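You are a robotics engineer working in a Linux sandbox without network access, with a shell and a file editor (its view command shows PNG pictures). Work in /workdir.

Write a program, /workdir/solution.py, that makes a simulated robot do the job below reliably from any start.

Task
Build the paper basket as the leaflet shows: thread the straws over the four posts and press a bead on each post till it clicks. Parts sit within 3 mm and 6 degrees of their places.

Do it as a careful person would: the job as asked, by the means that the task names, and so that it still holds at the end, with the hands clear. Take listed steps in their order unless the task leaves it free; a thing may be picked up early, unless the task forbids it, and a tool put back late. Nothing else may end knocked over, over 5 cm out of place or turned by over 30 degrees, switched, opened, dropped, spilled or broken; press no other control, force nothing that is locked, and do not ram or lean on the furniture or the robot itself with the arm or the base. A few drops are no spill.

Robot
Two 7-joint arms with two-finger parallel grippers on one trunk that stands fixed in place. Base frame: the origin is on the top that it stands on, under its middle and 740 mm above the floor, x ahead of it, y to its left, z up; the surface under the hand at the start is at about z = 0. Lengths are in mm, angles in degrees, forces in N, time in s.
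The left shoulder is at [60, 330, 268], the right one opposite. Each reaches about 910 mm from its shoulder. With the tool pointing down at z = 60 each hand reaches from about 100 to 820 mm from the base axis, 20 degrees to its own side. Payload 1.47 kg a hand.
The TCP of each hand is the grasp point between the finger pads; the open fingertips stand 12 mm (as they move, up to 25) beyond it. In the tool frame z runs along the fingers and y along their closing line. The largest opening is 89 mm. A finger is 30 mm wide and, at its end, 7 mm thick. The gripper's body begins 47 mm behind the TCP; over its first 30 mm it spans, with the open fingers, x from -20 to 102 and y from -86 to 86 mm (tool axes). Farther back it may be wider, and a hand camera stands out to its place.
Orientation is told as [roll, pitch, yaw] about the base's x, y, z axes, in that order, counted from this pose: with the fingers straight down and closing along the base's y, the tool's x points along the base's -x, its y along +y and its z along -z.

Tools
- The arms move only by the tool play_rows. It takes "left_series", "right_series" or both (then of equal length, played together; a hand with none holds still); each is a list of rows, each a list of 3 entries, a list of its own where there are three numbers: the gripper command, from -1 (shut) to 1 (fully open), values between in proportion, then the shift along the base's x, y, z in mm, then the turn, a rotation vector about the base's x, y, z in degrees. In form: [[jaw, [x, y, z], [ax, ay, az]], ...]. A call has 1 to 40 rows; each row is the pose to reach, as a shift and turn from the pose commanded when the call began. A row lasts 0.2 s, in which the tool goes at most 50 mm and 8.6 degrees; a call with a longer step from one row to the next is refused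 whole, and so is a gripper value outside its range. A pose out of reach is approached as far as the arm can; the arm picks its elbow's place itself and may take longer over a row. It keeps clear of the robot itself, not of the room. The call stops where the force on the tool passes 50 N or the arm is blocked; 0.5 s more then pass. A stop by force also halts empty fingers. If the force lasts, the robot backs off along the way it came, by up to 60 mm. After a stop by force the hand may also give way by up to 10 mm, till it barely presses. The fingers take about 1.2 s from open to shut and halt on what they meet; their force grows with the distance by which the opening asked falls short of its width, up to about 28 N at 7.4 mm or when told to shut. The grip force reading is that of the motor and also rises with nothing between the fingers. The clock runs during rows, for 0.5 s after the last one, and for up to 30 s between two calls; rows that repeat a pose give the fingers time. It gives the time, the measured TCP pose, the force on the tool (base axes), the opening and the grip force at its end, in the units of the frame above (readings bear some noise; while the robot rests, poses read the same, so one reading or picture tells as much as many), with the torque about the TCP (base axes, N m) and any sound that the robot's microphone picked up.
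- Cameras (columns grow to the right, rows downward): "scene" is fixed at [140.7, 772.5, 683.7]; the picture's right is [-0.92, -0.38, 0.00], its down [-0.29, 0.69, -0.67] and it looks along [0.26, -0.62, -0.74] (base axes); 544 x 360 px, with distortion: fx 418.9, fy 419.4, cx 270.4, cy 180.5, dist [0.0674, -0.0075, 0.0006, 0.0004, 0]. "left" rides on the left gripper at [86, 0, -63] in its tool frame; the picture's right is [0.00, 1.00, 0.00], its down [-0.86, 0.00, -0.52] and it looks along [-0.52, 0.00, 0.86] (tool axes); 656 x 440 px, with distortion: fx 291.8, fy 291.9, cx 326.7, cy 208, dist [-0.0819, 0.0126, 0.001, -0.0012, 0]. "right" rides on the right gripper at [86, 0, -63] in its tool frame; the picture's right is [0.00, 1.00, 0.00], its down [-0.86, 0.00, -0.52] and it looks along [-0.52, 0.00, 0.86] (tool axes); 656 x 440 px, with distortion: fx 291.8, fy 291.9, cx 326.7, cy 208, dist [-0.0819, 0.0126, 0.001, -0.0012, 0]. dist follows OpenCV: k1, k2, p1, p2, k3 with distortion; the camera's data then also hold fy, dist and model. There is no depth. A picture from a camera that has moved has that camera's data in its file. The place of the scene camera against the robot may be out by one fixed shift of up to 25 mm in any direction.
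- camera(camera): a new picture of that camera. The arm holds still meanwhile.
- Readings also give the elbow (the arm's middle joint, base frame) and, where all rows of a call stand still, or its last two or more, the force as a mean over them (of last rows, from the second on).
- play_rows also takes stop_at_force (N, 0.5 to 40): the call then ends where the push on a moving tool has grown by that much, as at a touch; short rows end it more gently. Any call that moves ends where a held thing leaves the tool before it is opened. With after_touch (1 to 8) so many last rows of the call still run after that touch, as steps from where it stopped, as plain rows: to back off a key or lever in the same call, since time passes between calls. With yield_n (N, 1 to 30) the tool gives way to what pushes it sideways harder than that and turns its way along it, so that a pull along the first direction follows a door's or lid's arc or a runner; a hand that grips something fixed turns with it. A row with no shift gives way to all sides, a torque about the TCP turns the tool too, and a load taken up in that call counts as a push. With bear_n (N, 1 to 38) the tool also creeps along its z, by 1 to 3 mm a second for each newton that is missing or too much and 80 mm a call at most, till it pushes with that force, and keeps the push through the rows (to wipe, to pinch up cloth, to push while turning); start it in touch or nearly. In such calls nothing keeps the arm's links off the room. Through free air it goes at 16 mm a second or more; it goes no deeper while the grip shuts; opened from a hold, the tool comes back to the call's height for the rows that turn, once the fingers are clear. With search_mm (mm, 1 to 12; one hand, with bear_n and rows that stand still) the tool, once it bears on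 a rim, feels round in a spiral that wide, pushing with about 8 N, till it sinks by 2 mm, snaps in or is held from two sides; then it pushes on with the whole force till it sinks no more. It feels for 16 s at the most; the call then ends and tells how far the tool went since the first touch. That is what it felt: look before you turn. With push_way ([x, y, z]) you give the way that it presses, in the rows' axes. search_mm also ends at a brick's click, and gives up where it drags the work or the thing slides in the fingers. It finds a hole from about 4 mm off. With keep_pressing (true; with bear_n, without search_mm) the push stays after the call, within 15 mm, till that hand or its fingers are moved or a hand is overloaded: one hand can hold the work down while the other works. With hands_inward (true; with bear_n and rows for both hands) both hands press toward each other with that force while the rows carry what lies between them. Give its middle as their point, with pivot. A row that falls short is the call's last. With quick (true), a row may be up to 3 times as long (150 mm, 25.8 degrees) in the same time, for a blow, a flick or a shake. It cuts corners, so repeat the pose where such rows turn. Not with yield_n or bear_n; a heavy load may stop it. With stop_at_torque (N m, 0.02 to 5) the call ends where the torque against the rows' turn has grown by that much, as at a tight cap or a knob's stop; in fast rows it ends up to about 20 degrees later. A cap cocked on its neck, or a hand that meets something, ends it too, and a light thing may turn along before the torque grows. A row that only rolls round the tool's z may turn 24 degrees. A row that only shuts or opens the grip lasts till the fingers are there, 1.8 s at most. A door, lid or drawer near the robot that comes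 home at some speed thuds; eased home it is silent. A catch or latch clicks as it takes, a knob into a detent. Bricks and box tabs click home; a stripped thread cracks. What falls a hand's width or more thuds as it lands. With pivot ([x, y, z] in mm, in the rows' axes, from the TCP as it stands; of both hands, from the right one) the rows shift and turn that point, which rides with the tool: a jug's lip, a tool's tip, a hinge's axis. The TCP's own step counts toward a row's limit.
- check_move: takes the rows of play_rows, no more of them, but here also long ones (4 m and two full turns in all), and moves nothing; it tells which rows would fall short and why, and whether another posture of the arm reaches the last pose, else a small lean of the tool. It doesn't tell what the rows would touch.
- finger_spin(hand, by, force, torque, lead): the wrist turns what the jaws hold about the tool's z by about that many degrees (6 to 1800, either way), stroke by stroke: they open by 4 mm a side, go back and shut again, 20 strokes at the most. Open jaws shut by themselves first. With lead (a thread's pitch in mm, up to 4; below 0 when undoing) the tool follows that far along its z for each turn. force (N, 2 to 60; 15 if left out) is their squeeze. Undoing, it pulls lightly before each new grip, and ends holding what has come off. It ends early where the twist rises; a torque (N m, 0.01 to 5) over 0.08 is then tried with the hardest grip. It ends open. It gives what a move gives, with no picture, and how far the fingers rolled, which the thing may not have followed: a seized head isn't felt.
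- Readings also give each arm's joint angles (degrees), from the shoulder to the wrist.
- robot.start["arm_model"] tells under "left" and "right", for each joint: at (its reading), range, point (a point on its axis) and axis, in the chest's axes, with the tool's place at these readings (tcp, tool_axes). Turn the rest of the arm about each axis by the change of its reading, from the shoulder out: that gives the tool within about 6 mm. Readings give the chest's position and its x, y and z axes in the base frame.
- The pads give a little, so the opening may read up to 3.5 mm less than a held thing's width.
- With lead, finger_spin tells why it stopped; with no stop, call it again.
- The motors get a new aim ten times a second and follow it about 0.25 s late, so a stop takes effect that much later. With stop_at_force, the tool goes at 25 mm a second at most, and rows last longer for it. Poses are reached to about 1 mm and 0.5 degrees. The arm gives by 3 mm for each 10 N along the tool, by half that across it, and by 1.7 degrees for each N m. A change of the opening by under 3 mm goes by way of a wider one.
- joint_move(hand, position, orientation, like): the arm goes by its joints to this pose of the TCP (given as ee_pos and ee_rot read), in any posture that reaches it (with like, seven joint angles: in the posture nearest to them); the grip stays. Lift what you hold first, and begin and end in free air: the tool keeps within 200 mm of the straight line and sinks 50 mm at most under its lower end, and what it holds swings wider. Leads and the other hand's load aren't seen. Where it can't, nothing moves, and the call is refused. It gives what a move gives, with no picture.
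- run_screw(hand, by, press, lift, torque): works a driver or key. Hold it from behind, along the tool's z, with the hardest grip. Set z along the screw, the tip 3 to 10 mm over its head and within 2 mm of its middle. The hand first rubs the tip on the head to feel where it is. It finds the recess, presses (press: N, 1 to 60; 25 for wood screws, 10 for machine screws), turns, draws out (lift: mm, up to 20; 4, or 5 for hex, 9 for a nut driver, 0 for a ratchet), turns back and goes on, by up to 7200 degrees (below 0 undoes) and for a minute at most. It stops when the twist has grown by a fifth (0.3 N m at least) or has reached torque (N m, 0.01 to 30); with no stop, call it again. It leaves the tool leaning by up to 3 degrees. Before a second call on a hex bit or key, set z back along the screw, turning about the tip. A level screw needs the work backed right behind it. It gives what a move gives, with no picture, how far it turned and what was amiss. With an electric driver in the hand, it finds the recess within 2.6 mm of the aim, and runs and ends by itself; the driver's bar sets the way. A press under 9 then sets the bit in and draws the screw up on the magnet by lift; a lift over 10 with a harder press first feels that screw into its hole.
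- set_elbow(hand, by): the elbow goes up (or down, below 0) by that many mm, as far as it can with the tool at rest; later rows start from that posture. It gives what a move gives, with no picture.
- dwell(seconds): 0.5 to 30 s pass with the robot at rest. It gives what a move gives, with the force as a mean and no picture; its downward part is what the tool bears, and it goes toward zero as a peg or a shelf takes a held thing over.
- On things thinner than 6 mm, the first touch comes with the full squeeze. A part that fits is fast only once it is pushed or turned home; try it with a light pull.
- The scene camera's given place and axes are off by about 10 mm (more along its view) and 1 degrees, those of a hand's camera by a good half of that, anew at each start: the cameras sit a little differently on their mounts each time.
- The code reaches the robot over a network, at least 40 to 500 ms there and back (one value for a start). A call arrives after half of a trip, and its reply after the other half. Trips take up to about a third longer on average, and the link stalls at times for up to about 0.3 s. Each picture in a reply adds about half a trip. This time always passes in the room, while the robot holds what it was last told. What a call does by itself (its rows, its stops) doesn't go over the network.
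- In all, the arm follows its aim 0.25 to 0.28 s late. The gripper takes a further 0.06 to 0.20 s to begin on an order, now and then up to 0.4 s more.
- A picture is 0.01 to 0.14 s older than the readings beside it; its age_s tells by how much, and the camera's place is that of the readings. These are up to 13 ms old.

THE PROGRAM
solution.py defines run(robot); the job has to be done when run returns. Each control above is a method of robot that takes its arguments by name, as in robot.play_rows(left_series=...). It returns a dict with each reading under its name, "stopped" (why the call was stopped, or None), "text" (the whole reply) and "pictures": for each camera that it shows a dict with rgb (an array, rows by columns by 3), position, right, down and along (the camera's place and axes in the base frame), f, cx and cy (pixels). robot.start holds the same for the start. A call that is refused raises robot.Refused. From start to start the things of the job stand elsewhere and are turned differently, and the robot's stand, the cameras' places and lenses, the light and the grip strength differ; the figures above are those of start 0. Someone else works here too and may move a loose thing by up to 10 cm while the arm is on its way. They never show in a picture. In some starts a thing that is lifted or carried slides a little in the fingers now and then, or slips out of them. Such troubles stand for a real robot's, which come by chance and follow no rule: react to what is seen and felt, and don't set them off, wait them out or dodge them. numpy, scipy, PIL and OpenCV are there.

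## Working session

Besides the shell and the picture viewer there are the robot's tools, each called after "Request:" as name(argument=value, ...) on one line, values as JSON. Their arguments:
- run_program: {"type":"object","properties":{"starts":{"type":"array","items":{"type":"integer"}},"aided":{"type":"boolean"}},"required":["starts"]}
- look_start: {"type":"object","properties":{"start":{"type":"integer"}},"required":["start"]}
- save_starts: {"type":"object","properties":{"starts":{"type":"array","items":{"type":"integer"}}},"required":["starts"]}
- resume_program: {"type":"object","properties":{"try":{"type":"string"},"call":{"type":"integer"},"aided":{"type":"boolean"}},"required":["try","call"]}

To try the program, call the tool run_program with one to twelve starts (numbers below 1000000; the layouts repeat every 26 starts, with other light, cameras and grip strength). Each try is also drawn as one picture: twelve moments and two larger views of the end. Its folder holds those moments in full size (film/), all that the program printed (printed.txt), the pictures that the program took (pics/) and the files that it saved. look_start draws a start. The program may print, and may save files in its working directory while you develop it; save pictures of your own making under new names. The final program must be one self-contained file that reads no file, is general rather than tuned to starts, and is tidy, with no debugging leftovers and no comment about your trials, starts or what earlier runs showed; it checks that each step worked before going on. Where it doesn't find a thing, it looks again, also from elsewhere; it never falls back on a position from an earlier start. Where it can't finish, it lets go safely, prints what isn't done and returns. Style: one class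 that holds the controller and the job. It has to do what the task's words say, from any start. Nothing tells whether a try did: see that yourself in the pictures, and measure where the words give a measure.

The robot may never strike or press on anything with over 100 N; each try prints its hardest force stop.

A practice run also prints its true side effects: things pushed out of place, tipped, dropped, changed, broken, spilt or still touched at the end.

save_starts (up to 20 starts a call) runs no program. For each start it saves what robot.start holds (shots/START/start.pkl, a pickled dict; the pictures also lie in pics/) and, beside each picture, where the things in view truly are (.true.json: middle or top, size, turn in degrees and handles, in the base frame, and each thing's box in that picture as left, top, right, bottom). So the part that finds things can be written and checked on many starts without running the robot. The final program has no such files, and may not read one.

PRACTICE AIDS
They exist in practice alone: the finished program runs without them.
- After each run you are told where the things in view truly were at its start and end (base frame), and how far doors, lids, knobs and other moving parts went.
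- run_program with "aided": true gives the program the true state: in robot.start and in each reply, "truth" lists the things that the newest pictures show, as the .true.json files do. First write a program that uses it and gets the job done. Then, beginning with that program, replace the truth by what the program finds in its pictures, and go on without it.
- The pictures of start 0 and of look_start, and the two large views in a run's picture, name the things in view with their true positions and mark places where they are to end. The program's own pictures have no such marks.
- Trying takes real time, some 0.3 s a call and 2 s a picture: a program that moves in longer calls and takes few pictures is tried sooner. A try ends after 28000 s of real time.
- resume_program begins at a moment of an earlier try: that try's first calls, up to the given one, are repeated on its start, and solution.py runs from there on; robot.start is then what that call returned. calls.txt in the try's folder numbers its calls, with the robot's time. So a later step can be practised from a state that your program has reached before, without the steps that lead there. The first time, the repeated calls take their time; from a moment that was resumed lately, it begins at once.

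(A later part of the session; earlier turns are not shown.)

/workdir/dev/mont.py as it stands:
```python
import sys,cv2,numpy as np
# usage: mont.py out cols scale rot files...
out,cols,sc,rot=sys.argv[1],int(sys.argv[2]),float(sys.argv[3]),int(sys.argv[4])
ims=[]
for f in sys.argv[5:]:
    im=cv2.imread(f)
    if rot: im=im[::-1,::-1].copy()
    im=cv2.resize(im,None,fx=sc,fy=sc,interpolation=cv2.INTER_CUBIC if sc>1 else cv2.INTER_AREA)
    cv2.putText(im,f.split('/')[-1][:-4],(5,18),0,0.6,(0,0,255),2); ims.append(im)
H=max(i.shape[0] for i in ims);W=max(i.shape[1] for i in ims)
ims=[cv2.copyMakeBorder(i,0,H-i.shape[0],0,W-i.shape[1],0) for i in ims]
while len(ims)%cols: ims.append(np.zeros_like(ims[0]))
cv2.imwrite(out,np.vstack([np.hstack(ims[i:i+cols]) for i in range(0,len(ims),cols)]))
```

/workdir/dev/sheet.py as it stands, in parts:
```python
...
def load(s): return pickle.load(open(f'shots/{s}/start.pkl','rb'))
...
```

```bash
cd /workdir; ls runs/005_start0; head -24 runs/005_start0/printed.txt | cut -c1-220; grep -n "joint" runs/005_start0/printed.txt | cut -c1-200; python3 - <<'E'
import pickle,numpy as np
from scipy.spatial.transform import Rotation as Rot
L=pickle.load(open('runs/005_start0/log.pkl','rb'))
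T0=np.diag([-1.,1,-1])
np.set_printoptions(precision=2,suppress=True,linewidth=200)
for e in L:
    h=e['cam'];p=e['pic'];l=e['last']
    R=Rot.from_euler('xyz',l[h+'_ee_rot'],degrees=True).as_matrix()@T0
    C=np.array([p['right'],p['down'],p['along']]).T
    print(h,R.T@(p['position']-np.array(l[h+'_ee_pos'])),Rot.from_matrix(R.T@C).as_euler('xyz',degrees=True),np.array(l[h+'_joint angles']))
E
```

```text
calls.txt
film
film.png
log.pkl
pics
printed.txt
solution.py
right cmd [ 330. -150.  330.] [0. 0. 0.] got [328.0, -149.0, 329.9] [0.1, 0.0, 0.0] F [0.5, -0.3, -0.3] op 88.7 0.2 t 2.0
left cmd [330. 400. 250.] [0. 0. 0.] got [328.7, 400.1, 248.8] [0.0, -0.2, 0.0] F [0.1, 0.5, -0.5] op 89.0 0.1 t 3.1
left cmd [330. 230. 200.] [0. 0. 0.] got [329.8, 228.1, 199.1] [0.0, 0.0, 0.0] F [0.2, 1.0, -0.2] op 89.0 0.0 t 5.1
left cmd [330. 230. 130.] [0. 0. 0.] got [333.1, 226.6, 132.0] [0.0, 0.0, 0.0] F [-0.7, 0.3, -0.3] op 89.0 0.0 t 6.9
left cmd [330. 230. 130.] [ 0.  0. 45.] got [330.6, 229.5, 130.3] [-0.2, 0.0, 23.0] F [-0.4, -0.1, -0.1] op 89.0 0.0 t 8.6
    ["left hand out of reach, approached as far as the arm can: row 4 (row 4: the arm would meet the robot's body; short by 1.0 mm and 7.0 degrees)"]
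left cmd [330. 230. 130.] [ 0.  0. 90.] got [330.7, 229.6, 130.1] [-0.2, 0.0, 22.9] F [0.2, -0.5, 1.0] op 89.0 0.0 t 9.8
    ["left hand out of reach, approached as far as the arm can: row 1 (row 1: the arm would meet the robot's body; short by 0.0 mm and 7.0 degrees)"]
left cmd [330. 230. 200.] [ 0.  0. 90.] got [331.0, 228.6, 140.7] [-0.2, 0.0, 22.9] F [0.2, 0.4, -0.1] op 89.0 0.1 t 10.9
    ["left hand out of reach, approached as far as the arm can: row 1 (row 1: the arm would meet the robot's body; short by 25.0 mm and 0.0 degrees)"]
left cmd [330. 230. 130.] [  0.   0. 135.] got [331.0, 228.6, 140.5] [-0.2, 0.1, 22.9] F [0.7, -0.8, 0.0] op 89.0 0.1 t 12.0
    ["left hand out of reach, approached as far as the arm can: row 1 (row 1: the arm would meet the robot's body; short by 11.0 mm and 7.0 degrees)"]
left cmd [330. 230. 130.] [ 0.  0. 45.] got [329.2, 230.2, 138.5] [-0.2, -0.1, -66.8] F [-0.2, -0.4, -0.5] op 89.0 0.0 t 15.7
left cmd [330. 230. 130.] [  0.   0. -45.] got [329.0, 229.5, 138.8] [0.2, -0.1, -157.0] F [-0.6, -0.5, -0.4] op 89.0 0.1 t 19.4
left cmd [330. 230. 130.] [  0.   0. -90.] got [329.2, 229.0, 138.5] [0.2, -0.1, 157.9] F [-0.1, -0.9, -0.5] op 89.0 0.0 t 21.9
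left cmd [330. 230. 200.] [  0.   0. -90.] got [330.6, 230.6, 209.2] [0.2, -0.1, 157.9] F [0.2, 0.4, -1.3] op 89.0 0.0 t 23.6
left cmd [360. 230. 160.] [ 0. 25.  0.] got [359.5, 230.6, 169.1] [-23.1, -9.2, -110.1] F [-0.3, -0.5, -0.2] op 89.0 0.0 t 27.3
left cmd [300. 230. 110.] [  0. -20.   0.] got [297.8, 230.5, 120.0] [18.6, 7.1, -110.6] F [-0.6, -0.8, -0.2] op 89.0 0.0 t 31.3
left cmd [330. 230. 160.] [20.  0.  0.] got [330.2, 229.5, 169.3] [-7.9, 18.3, -113.2] F [-0.3, 0.3, -0.6] op 89.0 0.1 t 33.4
left cmd [330. 230. 160.] [-20.   0.   0.] got [328.7, 229.5, 168.8] [8.0, -18.5, -113.4] F [-0.2, 0.3, 0.3] op 89.0 0.1 t 35.7
clock: 35.7
left_ee_pos: [328.7, 229.5, 168.8]
left_ee_rot: [8.0, -18.5, -113.4]
left_wrist_force: [-0.2, 0.3, 0.3]
29:left_joint angles: [43.8, -44.9, -37.4, 162.0, -7.7, 51.3, 86.6]
38:right_joint angles: [38.0, -30.4, -3.0, 128.3, -1.5, 82.0, -144.4]
40:left joints allow a turn about the tool's z of: [310.0, -150.0]
51:    ['right hand out of reach, approached as far as the arm can: row 1 (row 1: joint 7 at its end (1 is at the shoulder); short by 7.0 mm and 5.0 degrees)']
68:left_joint angles: [23.0, -54.6, -39.4, 143.4, -31.1, 85.0, 68.6]
76:right_joint angles: [54.8, 68.8, 82.2, 22.8, -78.0, 122.0, -60.8]
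79:right joints allow a turn about the tool's z of: [240.0, -110.0]
left [ 85.7  -0.4 -62.7] [-31.12   0.03  89.97] [-33.5 -52.   45.8 150.7  35.8  74.5 167.9]
left [ 86.1  -0.3 -62.9] [-31.16   0.01  89.98] [-34.4 -46.   55.3 157.   42.4  61.3 167. ]
left [ 85.95  -0.78 -62.5 ] [-31.12   0.05  90.01] [-50.6 -69.8  65.5 155.1  59.9  81.4 175.2]
left [ 86.17  -0.94 -62.8 ] [-31.1    0.05  89.97] [-50.6 -69.7  65.5 155.1  59.9  81.4 175.1]
left [ 86.32  -0.77 -62.6 ] [-31.13   0.03  89.94] [-50.9 -70.6  63.7 154.2  58.6  83.3 175.2]
left [ 86.43  -0.77 -62.55] [-31.21   0.04  89.96] [-51.  -70.5  63.8 154.1  58.6  83.3 175.1]
left [ 85.33  -0.05 -62.65] [-31.11  -0.01  89.93] [-39.6 -53.6  57.8 156.4  47.4  68.4  95. ]
left [ 86.04   0.72 -63.05] [-31.07  -0.02  89.99] [-23.9 -40.6  44.9 158.4  33.2  57.5  16.8]
left [ 86.67   0.49 -63.05] [-31.13  -0.01  89.97] [-15.4 -35.9  36.7 158.9  25.9  54.3 -22.2]
left [ 86.45   0.47 -62.75] [-31.1   -0.03  89.95] [-15.2 -42.   30.6 150.9  21.7  68.4 -21.9]
left [ 85.71   0.7  -63.08] [-31.1    0.04  89.97] [-52.9 -13.3  64.1 131.5  15.7  80.   69.8]
left [ 85.87   0.33 -62.61] [-31.09   0.01  90.  ] [ 36.7 -54.3 -15.2 181.  -34.3  38.6 118.5]
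left [ 85.32   0.38 -63.01] [-31.04   0.03  89.99] [ 44.3 -23.8 -11.1 149.1 -22.3  67.8 113.7]
left [ 85.68   0.55 -62.63] [-31.06  -0.03  89.97] [ 43.8 -44.9 -37.4 162.   -7.7  51.3  86.6]
right [ 87.5   0.8 -62.8] [-31.15   0.04  89.97] [  54.    31.8   14.3   78.6   -7.9   70.5 -111.2]
right [ 87.2   1.  -62.6] [-31.16   0.02  89.99] [  54.8   34.9   12.1   85.5   -7.9   60.4 -111.4]
right [ 86.69   1.48 -62.7 ] [-31.18   0.04  90.02] [  48.3   36.2   21.2   85.2  -14.2   61.1 -152.5]
right [ 85.38   1.49 -62.5 ] [-31.16  -0.    90.03] [  18.7   63.3   76.2   81.4  -61.3   81.6 -175.3]
right [ 85.88   0.89 -62.7 ] [-31.16  -0.    90.03] [  19.9   65.2   87.5   74.5  -65.5   94.  -175.2]
right [ 85.76   0.68 -63.  ] [-31.14  -0.03  90.  ] [  20.9   76.9  101.3   74.1  -80.2  104.2 -175.2]
right [ 87.17   0.85 -62.8 ] [-31.13   0.01  89.98] [ 20.6  73.5  97.1  73.5 -75.9 101.4 -86.4]
right [ 86.77  -1.41 -62.95] [-31.12  -0.01  89.91] [ 20.3  70.1  93.   73.8 -71.5  98.3   3. ]
right [ 85.72  -1.39 -62.8 ] [-31.14   0.01  90.01] [ 20.4  68.2  90.3  73.4 -68.9  96.6  47.4]
right [ 85.76  -1.43 -62.55] [-31.06   0.    89.95] [ 24.5  63.1  92.7  64.2 -66.3 103.6  44.4]
right [ 87.07  -0.04 -62.32] [-31.12   0.05  90.05] [ 39.7  73.5  94.1  25.  -61.3 115.1 -62.8]
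right [ 87.67  -0.29 -62.8 ] [-31.08  -0.01  90.01] [ 20.4  67.8  91.3  90.2 -86.7  97.9 -28.2]
right [ 87.73  -0.43 -62.56] [-31.17   0.05  90.01] [  3.5  78.7 104.6  95.7 -81.2  83.6 -36. ]
right [ 87.94  -0.08 -62.96] [-31.11   0.01  90.03] [ 54.8  68.8  82.2  22.8 -78.  122.  -60.8]
```

```bash
cd /workdir; python3 - <<'E'
import cv2,numpy as np,glob
def crop(f,x,y,w,h,s):
    im=cv2.imread(f)[y:y+h,x:x+w]; return cv2.resize(im,None,fx=s,fy=s,interpolation=cv2.INTER_CUBIC)
P='runs/004_start0/pics/'
a=crop(P+'019_left.png',165,165,150,100,4); b=crop(P+'019_left.png',470,20,150,100,4); c=crop(P+'015_left.png',100,0,150,100,4)
d=crop(P+'015_left.png',400,100,150,100,4); e=crop(P+'015_left.png',20,60,150,100,4); f=crop(P+'019_left.png',185,260,150,100,4)
g=crop(P+'010_left.png',506,340,150,100,4); h=crop(P+'010_left.png',300,340,150,100,4); i=crop(P+'015_left.png',190,70,150,100,4)
cv2.imwrite('dev/a.png',np.vstack([np.hstack([a,b,c]),np.hstack([d,e,f]),np.hstack([g,h,i])]))
E
python3 dev/mont.py dev/b.png 4 0.7 0 $(ls runs/005_start0/pics/*left.png runs/005_start0/pics/*right.png | sed -n '2,40p' | awk 'NR%2==0' | head -12)
```

```text
(no output)
```

View /workdir/dev/a.png

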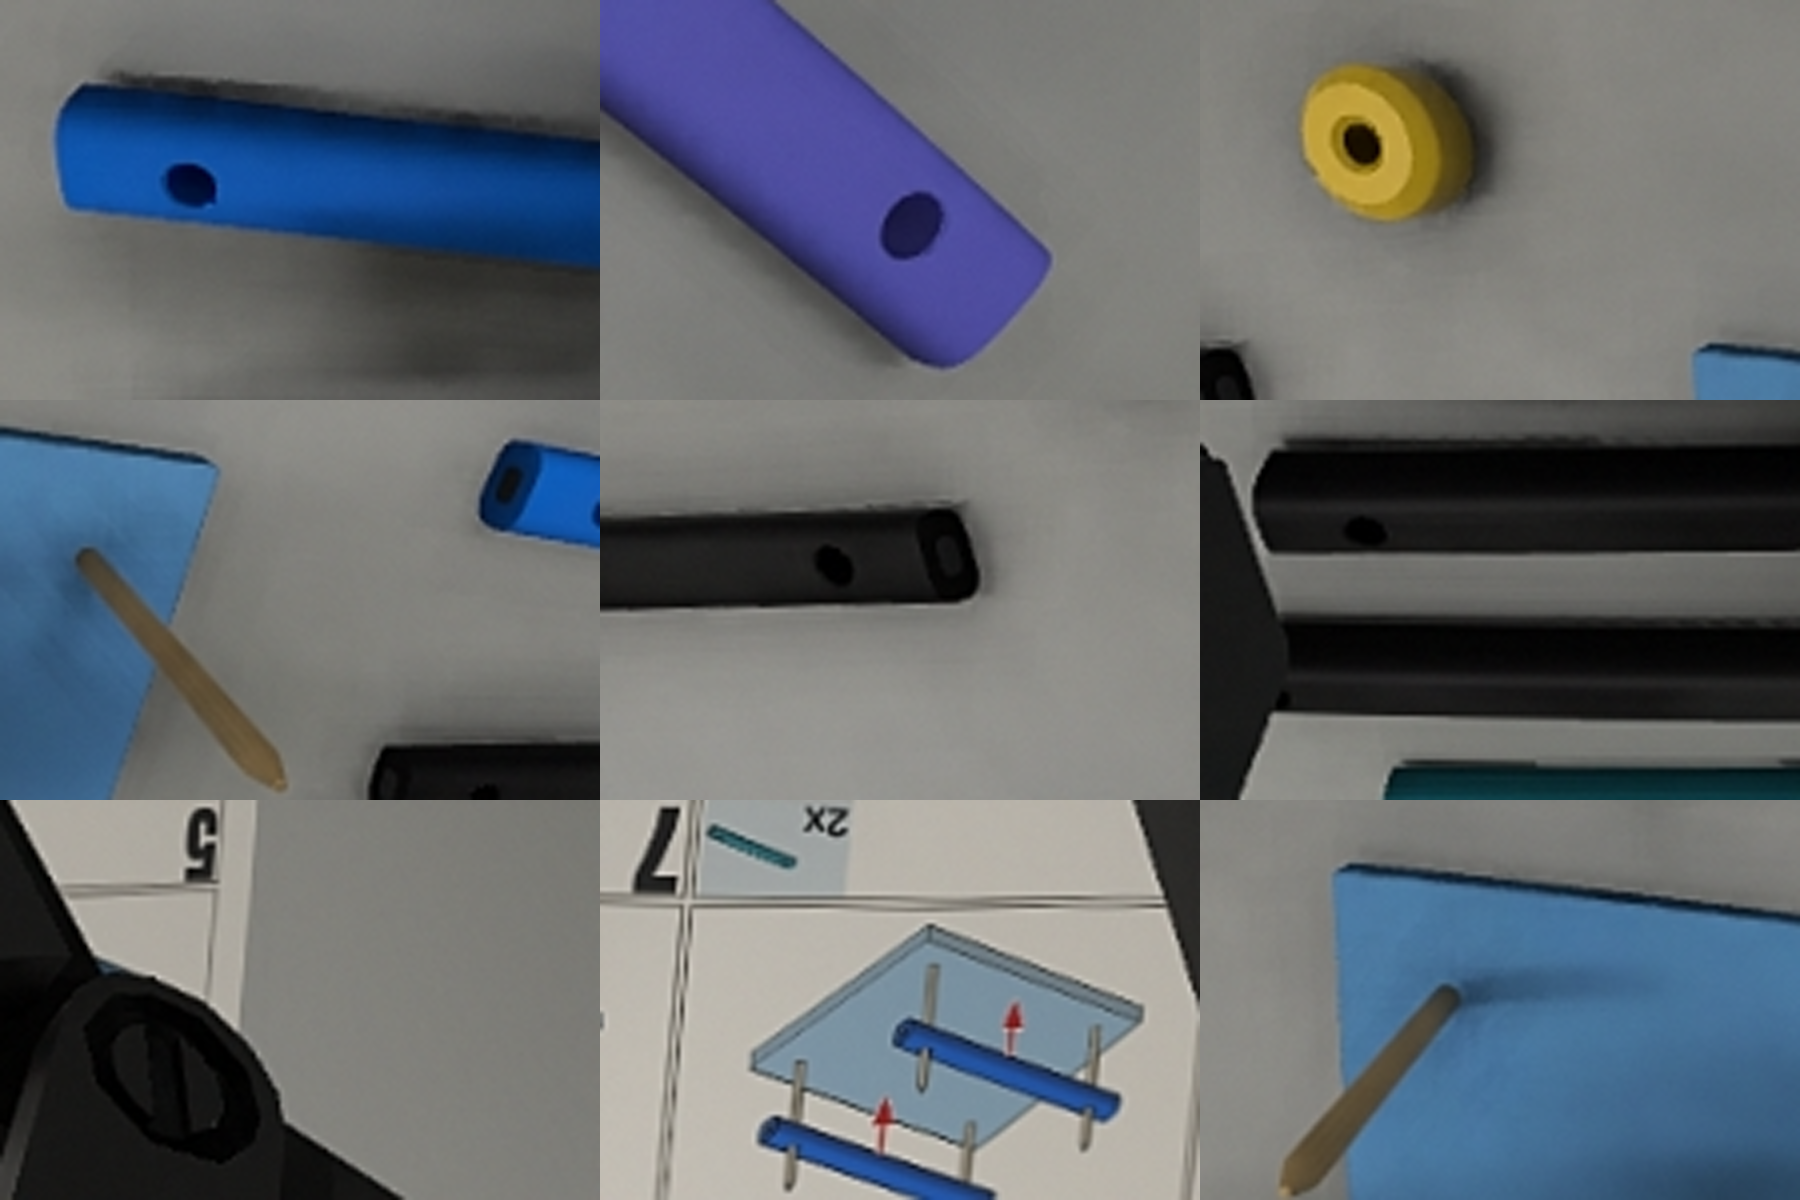

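View /workdir/dev/b.png

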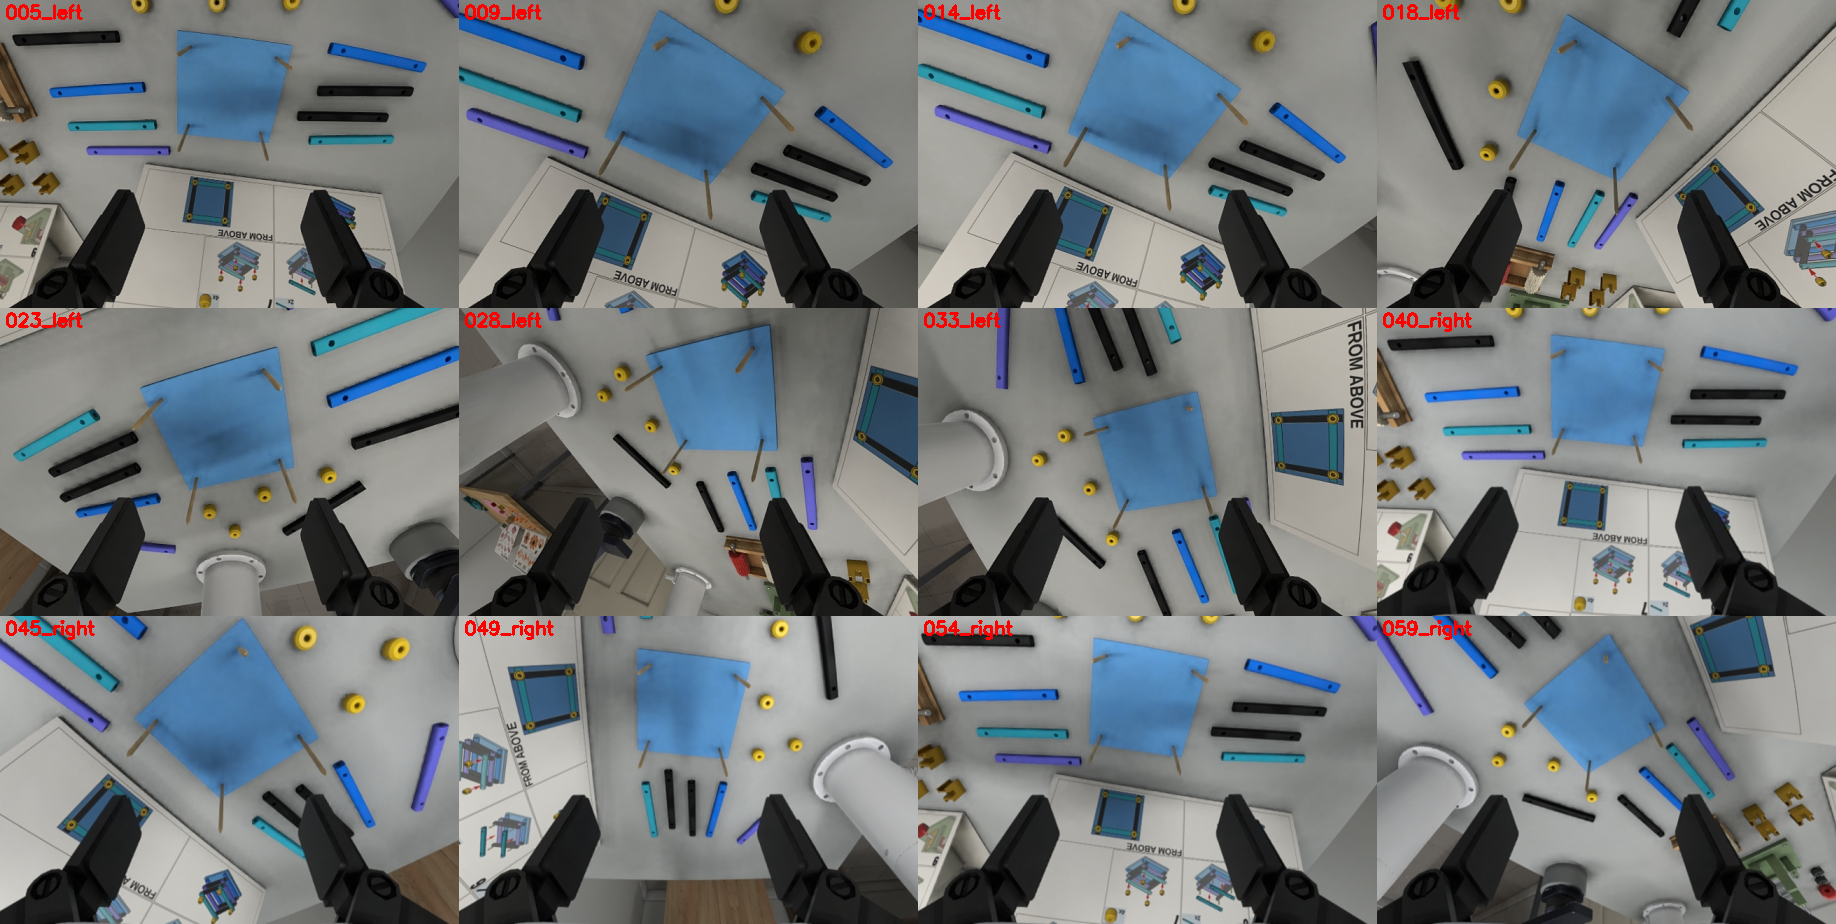

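```bash
cd /workdir; cat > dev/ba0.py <<'E'
import pickle,numpy as np,cv2,sys
from scipy.spatial.transform import Rotation as Rot
from scipy.optimize import least_squares
np.set_printoptions(precision=2,suppress=True,linewidth=200)
L=pickle.load(open(sys.argv[1],'rb'))
def proj(p,cal,X):
    C=np.array([p['right'],p['down'],p['along']]).T
    R=C@Rot.from_rotvec(cal[3:6],degrees=True).as_matrix(); o=p['position']+C@cal[:3]
    Y=(X-o)@R; x=Y[:,0]/Y[:,2];y=Y[:,1]/Y[:,2]; k1,k2,p1,p2,k3=p['dist']; r=x*x+y*y
    g=1+k1*r+k2*r*r+k3*r**3
    e=cal[6:] if len(cal)>6 else np.zeros(3)
    return np.c_[p['cx']+e[0]+p['f']*(1+e[2]/100)*(x*g+2*p1*x*y+p2*(r+2*x*x)),p['cy']+e[1]+p['fy']*(1+e[2]/100)*(y*g+p1*(r+2*y*y)+2*p2*x*y)]
def model(b,g,eye):
    # g: half, thick, posthalf, postrad
    c,s=np.cos(np.radians(b[2])),np.sin(np.radians(b[2])); R=np.array([[c,-s,0],[s,c,0],[0,0,1]]); o=np.array([b[0],b[1],0])
    P=[];T=[];N=[];K=[]
    for k in range(4):
        a=k*np.pi/2; n=np.array([np.cos(a),np.sin(a),0]); t=np.array([-n[1],n[0],0])
        for u in np.linspace(-60,60,25):
            P.append(o+R@(n*g[0]+t*u+[0,0,g[1]]));T.append(R@t);N.append(R@n);K.append(0)
        q=o+R@((n+t)*g[2])
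        v=q-eye; v[2]=0; v/=np.linalg.norm(v); w=np.array([-v[1],v[0],0])
        for z in np.linspace(12,66,14):
            for sg in(-1,1):
                P.append(q+w*sg*g[3]+[0,0,z]);T.append([0,0,1.]);N.append(w*sg);K.append(1)
    return map(np.array,(P,T,N,K))
def measure(e,cal,b,g,w):
    p=e['pic'];P,T,N,K=model(b,g,p['position'])
    u=proj(p,cal,P); t=proj(p,cal,P+T*.1)-u; t/=np.linalg.norm(t,axis=1)[:,None]; n=np.c_[-t[:,1],t[:,0]]
    n*=np.sign(((proj(p,cal,P+N*.1)-u)*n).sum(1))[:,None]
    s=np.arange(-w,w+.01,.5); im=p['rgb'].astype(np.float32); f=im[...,2]-im[...,0]
    G=u[:,None]+s[None,:,None]*n[:,None]
    pr=sum(cv2.remap(f,(G[...,0]+d*t[:,None,0]).astype(np.float32),(G[...,1]+d*t[:,None,1]).astype(np.float32),cv2.INTER_LINEAR,borderValue=np.nan) for d in(-1,0,1))/3
    d=(pr[:,:-2]-pr[:,2:])*np.where(K==0,1,-1)[:,None]; d=np.nan_to_num(d)
    d=cv2.GaussianBlur(d.astype(np.float32),(5,1),1.0)
    i=d[:,1:-1].argmax(1)+1; r=np.arange(len(i)); a,m,c=d[r,i-1],d[r,i],d[r,i+1]
    off=s[i+1]+.5*.5*(a-c)/np.minimum(a-2*m+c,-1e-6)
    ok=(m>10)&(m>=a)&(m>=c)&(u[:,0]>5)&(u[:,0]<650)&(u[:,1]>5)&(u[:,1]<435)
    return ok,u+off[:,None]*n,n,K
if __name__=='__main__':
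  for h in('left','right'):
    E=[e for e in L if e['cam']==h]
    x=np.r_[np.zeros(9),323,231,-97,66,6,50,2]
    for it,w in enumerate([25,12,6,3,3]):
        M=[measure(e,x[:9],x[9:12],x[12:],w) for e in E]
        def res(x,split=False):
            out=[]
            for e,(ok,q,n,K) in zip(E,M):
                P,*_=model(x[9:12],x[12:],e['pic']['position'])
                out.append(((proj(e['pic'],x[:9],P)-q)*n).sum(1)[ok])
            if split: return out
            pri=np.r_[x[6:9]*(100 if it<4 else 0.01),(x[12:]-[66,6,50,2])*(100 if it<2 else 0.01)]
            return np.r_[np.concatenate(out),pri]
        x=least_squares(res,x,loss='cauchy' if it else 'soft_l1',f_scale=max(.3,w/10),max_nfev=15).x
        r=res(x,True); print(h,w,x,np.median(np.abs(np.concatenate(r))))
    print([ (len(a),round(float(np.median(np.abs(a))),2)) for a in r])
    # per-view base pose
    for e,(ok,q,n,K) in zip(E,M):
        f=lambda b:((proj(e['pic'],x[:9],next(model(b,x[12:],e['pic']['position'])))-q)*n).sum(1)[ok]
        s=least_squares(f,x[9:12],loss='cauchy',f_scale=.3); print('  ',s.x-x[9:12],np.median(np.abs(s.fun)).round(2))
E
time python3 dev/ba0.py runs/005_start0/log.pkl
```

```text
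left 25 [  2.14   0.16   0.68  -0.42   0.34  -0.29  -0.03  -0.01   0.   323.26 230.74 -96.32  66.     6.    50.01   1.95] 0.28515185915440866
left 12 [  3.88  -0.02   1.04  -0.44  -0.29  -0.1   -0.91  -0.     0.   323.29 230.79 -96.68  66.     6.    50.     1.92] 0.1437527125038801
left 6 [  3.92  -0.04   0.46  -0.49  -0.3   -0.11  -0.93  -0.    -0.   323.27 230.79 -96.68  66.09   6.38  50.12   1.92] 0.11740797778660814
left 3 [  3.94  -0.09   0.49  -0.5   -0.31  -0.11  -0.97  -0.    -0.   323.27 230.79 -96.68  66.07   6.41  50.11   1.91] 0.11303848637440153
left 3 [  3.92  -0.31   0.96  -0.45  -0.34  -0.11  -1.11  -0.55  -0.26 323.27 230.79 -96.68  66.11   6.41  50.13   1.91] 0.11219408456118045
[(178, 0.12), (166, 0.23), (172, 0.09), (176, 0.1), (184, 0.08), (182, 0.1), (160, 0.1), (169, 0.08), (204, 0.16), (200, 0.11), (158, 0.11), (159, 0.13), (177, 0.08), (130, 0.16)]
   [-0.06  0.15 -0.01] 0.06
   [-0.15  0.16 -0.01] 0.08
   [ 0.05  0.04 -0.04] 0.09
   [ 0.05  0.05 -0.04] 0.07
   [-0.   -0.08 -0.01] 0.07
   [ 0.   -0.09 -0.  ] 0.07
   [ 0.12 -0.07 -0.04] 0.08
   [-0.01 -0.03  0.02] 0.09
   [0.11 0.03 0.09] 0.14
   [ 0.02 -0.04  0.09] 0.09
   [ 0.04 -0.01 -0.03] 0.1
   [ 0.02  0.15 -0.01] 0.08
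   [-0.11  0.02  0.04] 0.07
   [-0.08 -0.19 -0.01] 0.07
right 25 [  1.8    1.87   0.6   -1.26   0.84   0.04   0.     0.03  -0.01 321.85 231.69 -96.65  65.98   5.99  50.39   1.94] 0.5507592016938474
right 12 [  5.09   5.22   1.28  -0.52   0.13   0.23  -0.    -0.    -0.   321.69 232.15 -96.72  65.98   6.    50.01   1.88] 0.15951428841465054
right 6 [  5.15   5.42   1.07  -0.52   0.12   0.22  -0.    -0.    -0.   321.7  232.14 -96.7   65.88   6.6   49.99   1.89] 0.13409256706221206
right 3 [  5.12   5.48   1.1   -0.51   0.13   0.19  -0.    -0.    -0.   321.71 232.14 -96.66  65.85   6.7   49.97   1.89] 0.12770113490915444
right 3 [  5.12   5.19   1.33  -0.41   0.01   0.16  -0.71  -0.85  -0.16 321.7  232.14 -96.65  65.99   6.48  50.06   1.89] 0.12020285847758991
[(196, 0.11), (175, 0.15), (183, 0.08), (190, 0.14), (204, 0.18), (203, 0.21), (189, 0.08), (179, 0.17), (171, 0.08), (199, 0.1), (198, 0.07), (179, 0.08), (201, 0.16), (143, 0.3)]
   [-0.02  0.13 -0.01] 0.07
   [ 0.07  0.19 -0.02] 0.09
   [-0.06 -0.09 -0.  ] 0.08
   [-0.02  0.05 -0.01] 0.14
   [0.21 0.04 0.02] 0.08
   [ 0.1  -0.27  0.08] 0.09
   [ 0.05  0.01 -0.01] 0.07
   [-0.12 -0.18 -0.  ] 0.07
   [-0.12 -0.03  0.  ] 0.06
   [ 0.02 -0.11  0.  ] 0.09
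   [ 0.09 -0.04 -0.01] 0.05
   [-0.06  0.02 -0.02] 0.1
   [-0.03  0.24 -0.03] 0.08
   [-0.5   0.16 -0.02] 0.07
real	1m27.087s
user	1m27.119s
sys	0m3.286s
```

```bash
cd /workdir; cat > dev/lib0.py <<'E'
import numpy as np, pickle, time
from scipy.spatial.transform import Rotation as Rot
np.set_printoptions(suppress=True,linewidth=200)
def rpy(r): return Rot.from_euler('xyz',r,degrees=True)
LOG=[]
def save(): pickle.dump(LOG,open('log.pkl','wb'))
def J(mm): return mm/44.5-1
class Arm:
    def __init__(s,robot,h):
        s.r=robot; s.h=h; st=robot.start
        s.jaw=1.0; s.take(st)
    def take(s,r):
        s.last=r; s.p=np.array(r[s.h+'_ee_pos'],float); s.R=rpy(r[s.h+'_ee_rot'])
    def rows(s,p,rot,step=40):
        p=s.p if p is None else np.array(p,float)
        R=s.R if rot is None else (rot if isinstance(rot,Rot) else rpy(rot))
        d=p-s.p; rv=(R*s.R.inv()).as_rotvec(degrees=True)
        n=max(1,int(np.ceil(max(np.linalg.norm(d)/step,np.linalg.norm(rv)/8))))
        return p,R,[[s.jaw,(d*i/n).tolist(),(rv*i/n).tolist()] for i in range(1,n+1)]
    def go(s,p=None,rot=None,jaw=None,step=40,hold=0,**kw):
        if jaw is not None: s.jaw=jaw
        p,R,rows=s.rows(p,rot,step)
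        rows+= [rows[-1]]*hold
        r=s.r.play_rows(**{s.h+'_series':rows},**kw)
        s.take(r)
        h=s.h
        print(h,'cmd',p.round(1),R.as_euler('xyz',degrees=True).round(1),'got',r[h+'_ee_pos'],r[h+'_ee_rot'],'F',r[h+'_wrist_force'],'T',r[h+'_torque'],'op',r[h+'_opening'],r[h+'_finger_force'],'t',r['clock'])
        if r['stopped']:
            print('STOP',r['stopped'])
        extra=[l for l in r['text'].split('\n') if not l.startswith(('left_','right_','chest','clock','left joints','right joints'))]
        if extra: print('   ',extra)
        return r
    def fine(s,p,rot,n=2,**kw):
        for i in range(n): s.go(p,rot,hold=1,**kw)
    def pic(s,cam=None):
        cam=cam or s.h
        r=s.r.camera(camera=cam)
        LOG.append(dict(cam=cam,pic=r['pictures'][cam],truth=r.get('truth'),last={k:v for k,v in s.last.items() if k not in('pictures','truth','arm_model')}))
        return r
E
cat dev/lib0.py > solution.py; cat >> solution.py <<'E'
def run(robot):
    L=Arm(robot,'left'); R=Arm(robot,'right')
    R.go([330,-20,250],[0,0,-60])
    L.go([330,480,200],[0,0,-90])
    for mm in (89,50,28,13,0):
        L.go([330,540,40],[0,0,-90],jaw=J(mm),hold=5)
        L.go([330,540,5],step=2,stop_at_force=3)
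    L.go([275,414,100],[0,0,-97],jaw=J(28)); L.fine([275,414,100],[0,0,-97],1); L.pic()
    L.fine([275,414,45],[0,0,-97],2); L.pic()
    L.go([275,414,27],[0,0,-97],step=5,stop_at_force=5)
    L.go(jaw=-1,hold=4); L.pic()
    L.go([275,414,125],[0,0,-97]); L.pic()
    b=np.array([323.2,231.1]); a=np.radians(-96.67); ux=np.array([np.cos(a),np.sin(a)]); uy=np.array([-ux[1],ux[0]])
    c=b+50*uy
    L.go([*c,125],[0,0,-96.67]); L.pic()
    L.fine([*c,108],[0,0,-96.67],3); L.pic()
    R.go([340,60,130],[0,0,90-360+180+90]); R.pic()
    L.go([*c,90],[0,0,-96.67],step=1,stop_at_force=3); L.pic(); R.pic()
    L.go([*c,28],[0,0,-96.67],step=3,stop_at_force=5); L.pic(); R.pic()
    L.go(jaw=J(28),hold=3)
    L.go([*c,125],[0,0,-96.67]); L.pic()
    save()
E
```

```text
(no output)
```

Request:
run_program(starts=[0], aided=true)

```text
start 0: the program ran to its end; ended at 63 s after 40 calls; force stops 0; side effects: none; picture: runs/006_start0/film.png
truly, at the start (base frame, mm): basket base middle [323.0, 231.0, 38.0], turned -97.0 degrees; blue straw middle [316.0, 59.0, 6.0], turned -88.0 degrees; blue straw middle [275.0, 414.0, 6.0], turned -97.0 degrees; black straw middle [354.0, 390.0, 6.0], turned -90.0 degrees; black straw middle [160.0, 154.0, 6.0], turned -66.0 degrees; purple straw middle [190.0, 444.0, 6.0], turned -119.0 degrees; purple straw middle [410.0, 78.0, 6.0], turned -90.0 degrees; black straw middle [253.0, 39.0, 6.0], turned -91.0 degrees; black straw middle [317.0, 411.0, 6.0], turned -89.0 degrees; teal straw middle [391.0, 414.0, 6.0], turned -89.0 degrees; teal straw middle [368.0, 65.0, 6.0], turned -90.0 degrees; wooden bead middle [169.0, 280.0, 8.0], turned -31.0 degrees; wooden bead middle [221.0, 297.0, 8.0], turned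 23.0 degrees; wooden bead middle [224.0, 219.0, 8.0], turned 7.0 degrees; wooden bead middle [223.0, 138.0, 8.0], turned -30.0 degrees; leaflet middle [565.0, 289.0, 133.0], turned -100.0 degrees
truly, at the end (base frame, mm): basket base middle [322.0, 231.0, 38.0], turned -97.0 degrees; blue straw middle [316.0, 59.0, 6.0], turned -88.0 degrees; blue straw middle [372.0, 224.0, 14.0], turned -97.0 degrees; black straw middle [354.0, 390.0, 6.0], turned -90.0 degrees; black straw middle [160.0, 154.0, 6.0], turned -66.0 degrees; purple straw middle [190.0, 444.0, 6.0], turned -119.0 degrees; purple straw middle [410.0, 78.0, 6.0], turned -90.0 degrees; black straw middle [253.0, 39.0, 6.0], turned -91.0 degrees; black straw middle [317.0, 411.0, 6.0], turned -89.0 degrees; teal straw middle [391.0, 414.0, 6.0], turned -89.0 degrees; teal straw middle [368.0, 65.0, 6.0], turned -90.0 degrees; wooden bead middle [169.0, 280.0, 8.0], turned -31.0 degrees; wooden bead middle [221.0, 297.0, 8.0], turned 23.0 degrees; wooden bead middle [224.0, 219.0, 8.0], turned 7.0 degrees; wooden bead middle [223.0, 138.0, 8.0], turned -30.0 degrees; leaflet middle [565.0, 289.0, 133.0], turned -100.0 degrees
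[0.01, 0.01, 0.03] op 28.1 0.1 t 32.7
left cmd [275. 414.  45.] [  0.   0. -97.] got [273.6, 413.5, 44.2] [-0.1, -0.1, -96.7] F [-0.4, -1.3, 0.0] T [-0.01, 0.02, 0.04] op 28.1 0.1 t 34.2
left cmd [275. 414.  45.] [  0.   0. -97.] got [274.5, 413.8, 45.2] [0.4, 0.2, -97.2] F [-0.6, -0.2, -0.2] T [-0.01, 0.01, -0.02] op 28.1 0.1 t 35.2
left cmd [275. 414.  27.] [  0.   0. -97.] got [274.1, 415.0, 27.1] [-0.1, -0.1, -97.2] F [-0.3, 0.5, 0.1] T [0.01, 0.0, 0.01] op 28.1 0.1 t 36.9
left cmd [274.1 415.   27.1] [ -0.1  -0.1 -97.2] got [274.1, 415.1, 27.2] [-0.1, -0.1, -97.2] F [-0.4, -0.8, 0.8] T [-0.02, -0.02, 0.01] op 13.1 27.8 t 39.2
left cmd [275. 414. 125.] [  0.   0. -97.] got [272.8, 414.3, 123.1] [-0.2, -0.1, -96.7] F [0.4, 0.9, 0.0] T [-0.02, 0.0, 0.04] op 13.1 27.6 t 40.7
left cmd [372.9 225.3 125. ] [  0.    0.  -96.7] got [375.1, 222.9, 126.5] [-0.1, -0.1, -96.8] F [-0.4, 0.2, -0.7] T [-0.05, 0.03, 0.0] op 12.7 28.2 t 42.9
left cmd [372.9 225.3 108. ] [  0.    0.  -96.7] got [372.6, 225.3, 107.6] [0.3, 0.2, -96.7] F [-0.8, -1.0, 0.3] T [-0.03, 0.0, 0.02] op 12.7 27.9 t 44.2
left cmd [372.9 225.3 108. ] [  0.    0.  -96.7] got [373.3, 225.7, 108.2] [-0.1, -0.1, -96.7] F [1.2, 0.1, 0.0] T [0.03, 0.01, -0.01] op 12.7 28.1 t 45.3
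left cmd [372.9 225.3 108. ] [  0.    0.  -96.7] got [372.5, 225.3, 108.4] [-0.1, 0.0, -96.7] F [0.4, 0.1, -0.2] T [-0.01, 0.0, -0.01] op 12.7 27.9 t 46.4
right cmd [340.  60. 130.] [0. 0. 0.] got [339.8, 60.4, 130.8] [0.1, 0.2, 0.4] F [0.4, 0.0, -0.2] T [-0.01, -0.02, -0.01] op 88.7 0.0 t 48.9
left cmd [372.9 225.3  90. ] [  0.    0.  -96.7] got [373.3, 226.7, 89.8] [-0.2, -0.1, -96.7] F [-0.6, 0.0, -0.8] T [0.0, 0.01, 0.03] op 12.7 27.5 t 53.5
left cmd [372.9 225.3  28. ] [  0.    0.  -96.7] got [372.5, 225.0, 35.0] [0.2, 0.1, -96.7] F [-0.9, 0.5, 1.3] T [-0.06, 0.0, -0.01] op 12.7 28.0 t 58.8
STOP stopped in row 21 (left hand): the force on the tool changed by as much as was asked; the commanded pose now lies on the row's line, as far along as the tool got
    ["stopped in row 21 (left hand): the force on the tool changed by as much as was asked; the commanded pose now lies on the row's line, as far along as the tool got"]
left cmd [372.5 225.   35. ] [  0.2   0.1 -96.7] got [372.5, 225.0, 35.0] [0.2, 0.1, -96.7] F [-0.2, -0.7, 0.9] T [0.01, 0.03, -0.04] op 28.1 0.1 t 61.2
left cmd [372.9 225.3 125. ] [  0.    0.  -96.7] got [372.4, 222.8, 127.8] [0.5, 0.1, -96.7] F [-0.2, 0.2, 1.3] T [-0.01, -0.01, -0.02] op 28.1 0.0 t 62.4
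```

```bash
cd /workdir; head -24 runs/006_start0/printed.txt | grep -v '^    \|STOP' | cut -c1-200; python3 dev/mont.py dev/b.png 3 0.95 0 $(ls runs/006_start0/pics/*.png | sed -n '4,40p')
```

```text
right cmd [330. -20. 250.] [  0.   0. -60.] got [330.8, -19.4, 250.6] [0.1, -0.1, -60.1] F [1.2, -0.3, -0.9] T [0.04, -0.03, 0.02] op 88.7 0.1 t 2.2
left cmd [330. 480. 200.] [  0.   0. -90.] got [330.0, 480.5, 200.8] [0.0, -0.1, -90.0] F [0.1, 1.3, 0.2] T [0.01, -0.01, -0.01] op 89.0 0.1 t 5.4
left cmd [330. 540.  40.] [  0.   0. -90.] got [330.1, 538.0, 38.9] [0.0, 0.0, -90.0] F [-0.1, 0.7, 0.6] T [0.0, -0.01, 0.02] op 89.0 0.0 t 8.1
left cmd [330. 540.   5.] [  0.   0. -90.] got [330.9, 542.1, 12.2] [0.0, 0.0, -90.0] F [-0.1, 0.2, 0.6] T [0.0, -0.05, -0.01] op 89.0 0.3 t 12.0
left cmd [330. 540.  40.] [  0.   0. -90.] got [328.7, 538.4, 40.7] [0.0, 0.0, -90.0] F [-1.2, 0.1, 0.2] T [0.02, 0.0, 0.03] op 49.9 0.1 t 13.9
left cmd [330. 540.   5.] [  0.   0. -90.] got [330.1, 539.0, 22.8] [0.0, 0.0, -90.1] F [-0.2, -0.2, -0.3] T [-0.01, -0.02, 0.03] op 49.9 0.0 t 16.6
left cmd [330. 540.  40.] [  0.   0. -90.] got [329.8, 539.9, 40.5] [0.0, 0.0, -90.1] F [0.2, -0.5, 1.0] T [-0.01, 0.02, 0.04] op 28.0 0.0 t 18.5
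left cmd [330. 540.   5.] [  0.    0.  -90.1] got [328.6, 540.4, 25.3] [0.0, 0.0, -90.0] F [-0.8, -0.4, 1.9] T [0.0, 0.01, 0.01] op 28.0 0.1 t 21.1
left cmd [330. 540.  40.] [  0.   0. -90.] got [329.4, 540.1, 39.9] [0.0, 0.0, -90.0] F [0.2, -1.1, -0.1] T [0.02, 0.0, -0.01] op 12.8 0.1 t 23.0
left cmd [330. 540.   5.] [  0.   0. -90.] got [330.2, 540.7, 25.2] [0.0, 0.0, -90.1] F [1.2, -0.7, -0.3] T [0.0, 0.03, -0.04] op 12.8 0.1 t 25.6
left cmd [330. 540.  40.] [  0.   0. -90.] got [329.3, 540.4, 39.3] [0.0, 0.0, -90.0] F [-1.0, 1.2, -0.9] T [-0.02, 0.02, 0.02] op 0.2 23.0 t 27.4
left cmd [330. 540.   5.] [  0.   0. -90.] got [333.0, 539.6, 24.5] [0.0, 0.0, -90.1] F [0.0, 0.7, 0.5] T [0.02, 0.0, -0.01] op 0.2 22.6 t 30.1
left cmd [275. 414. 100.] [  0.   0. -97.] got [277.7, 416.0, 98.5] [0.2, 0.3, -96.7] F [-0.3, -0.5, -0.7] T [0.03, -0.01, 0.03] op 28.1 0.0 t 31.6
left cmd [275. 414. 100.] [  0.   0. -97.] got [273.6, 412.2, 101.6] [-0.3, -0.2, -97.1] F [0.1, 0.5, 0.0] T [0.01, 0.01, 0.03] op 28.1 0.1 t 32.7
```

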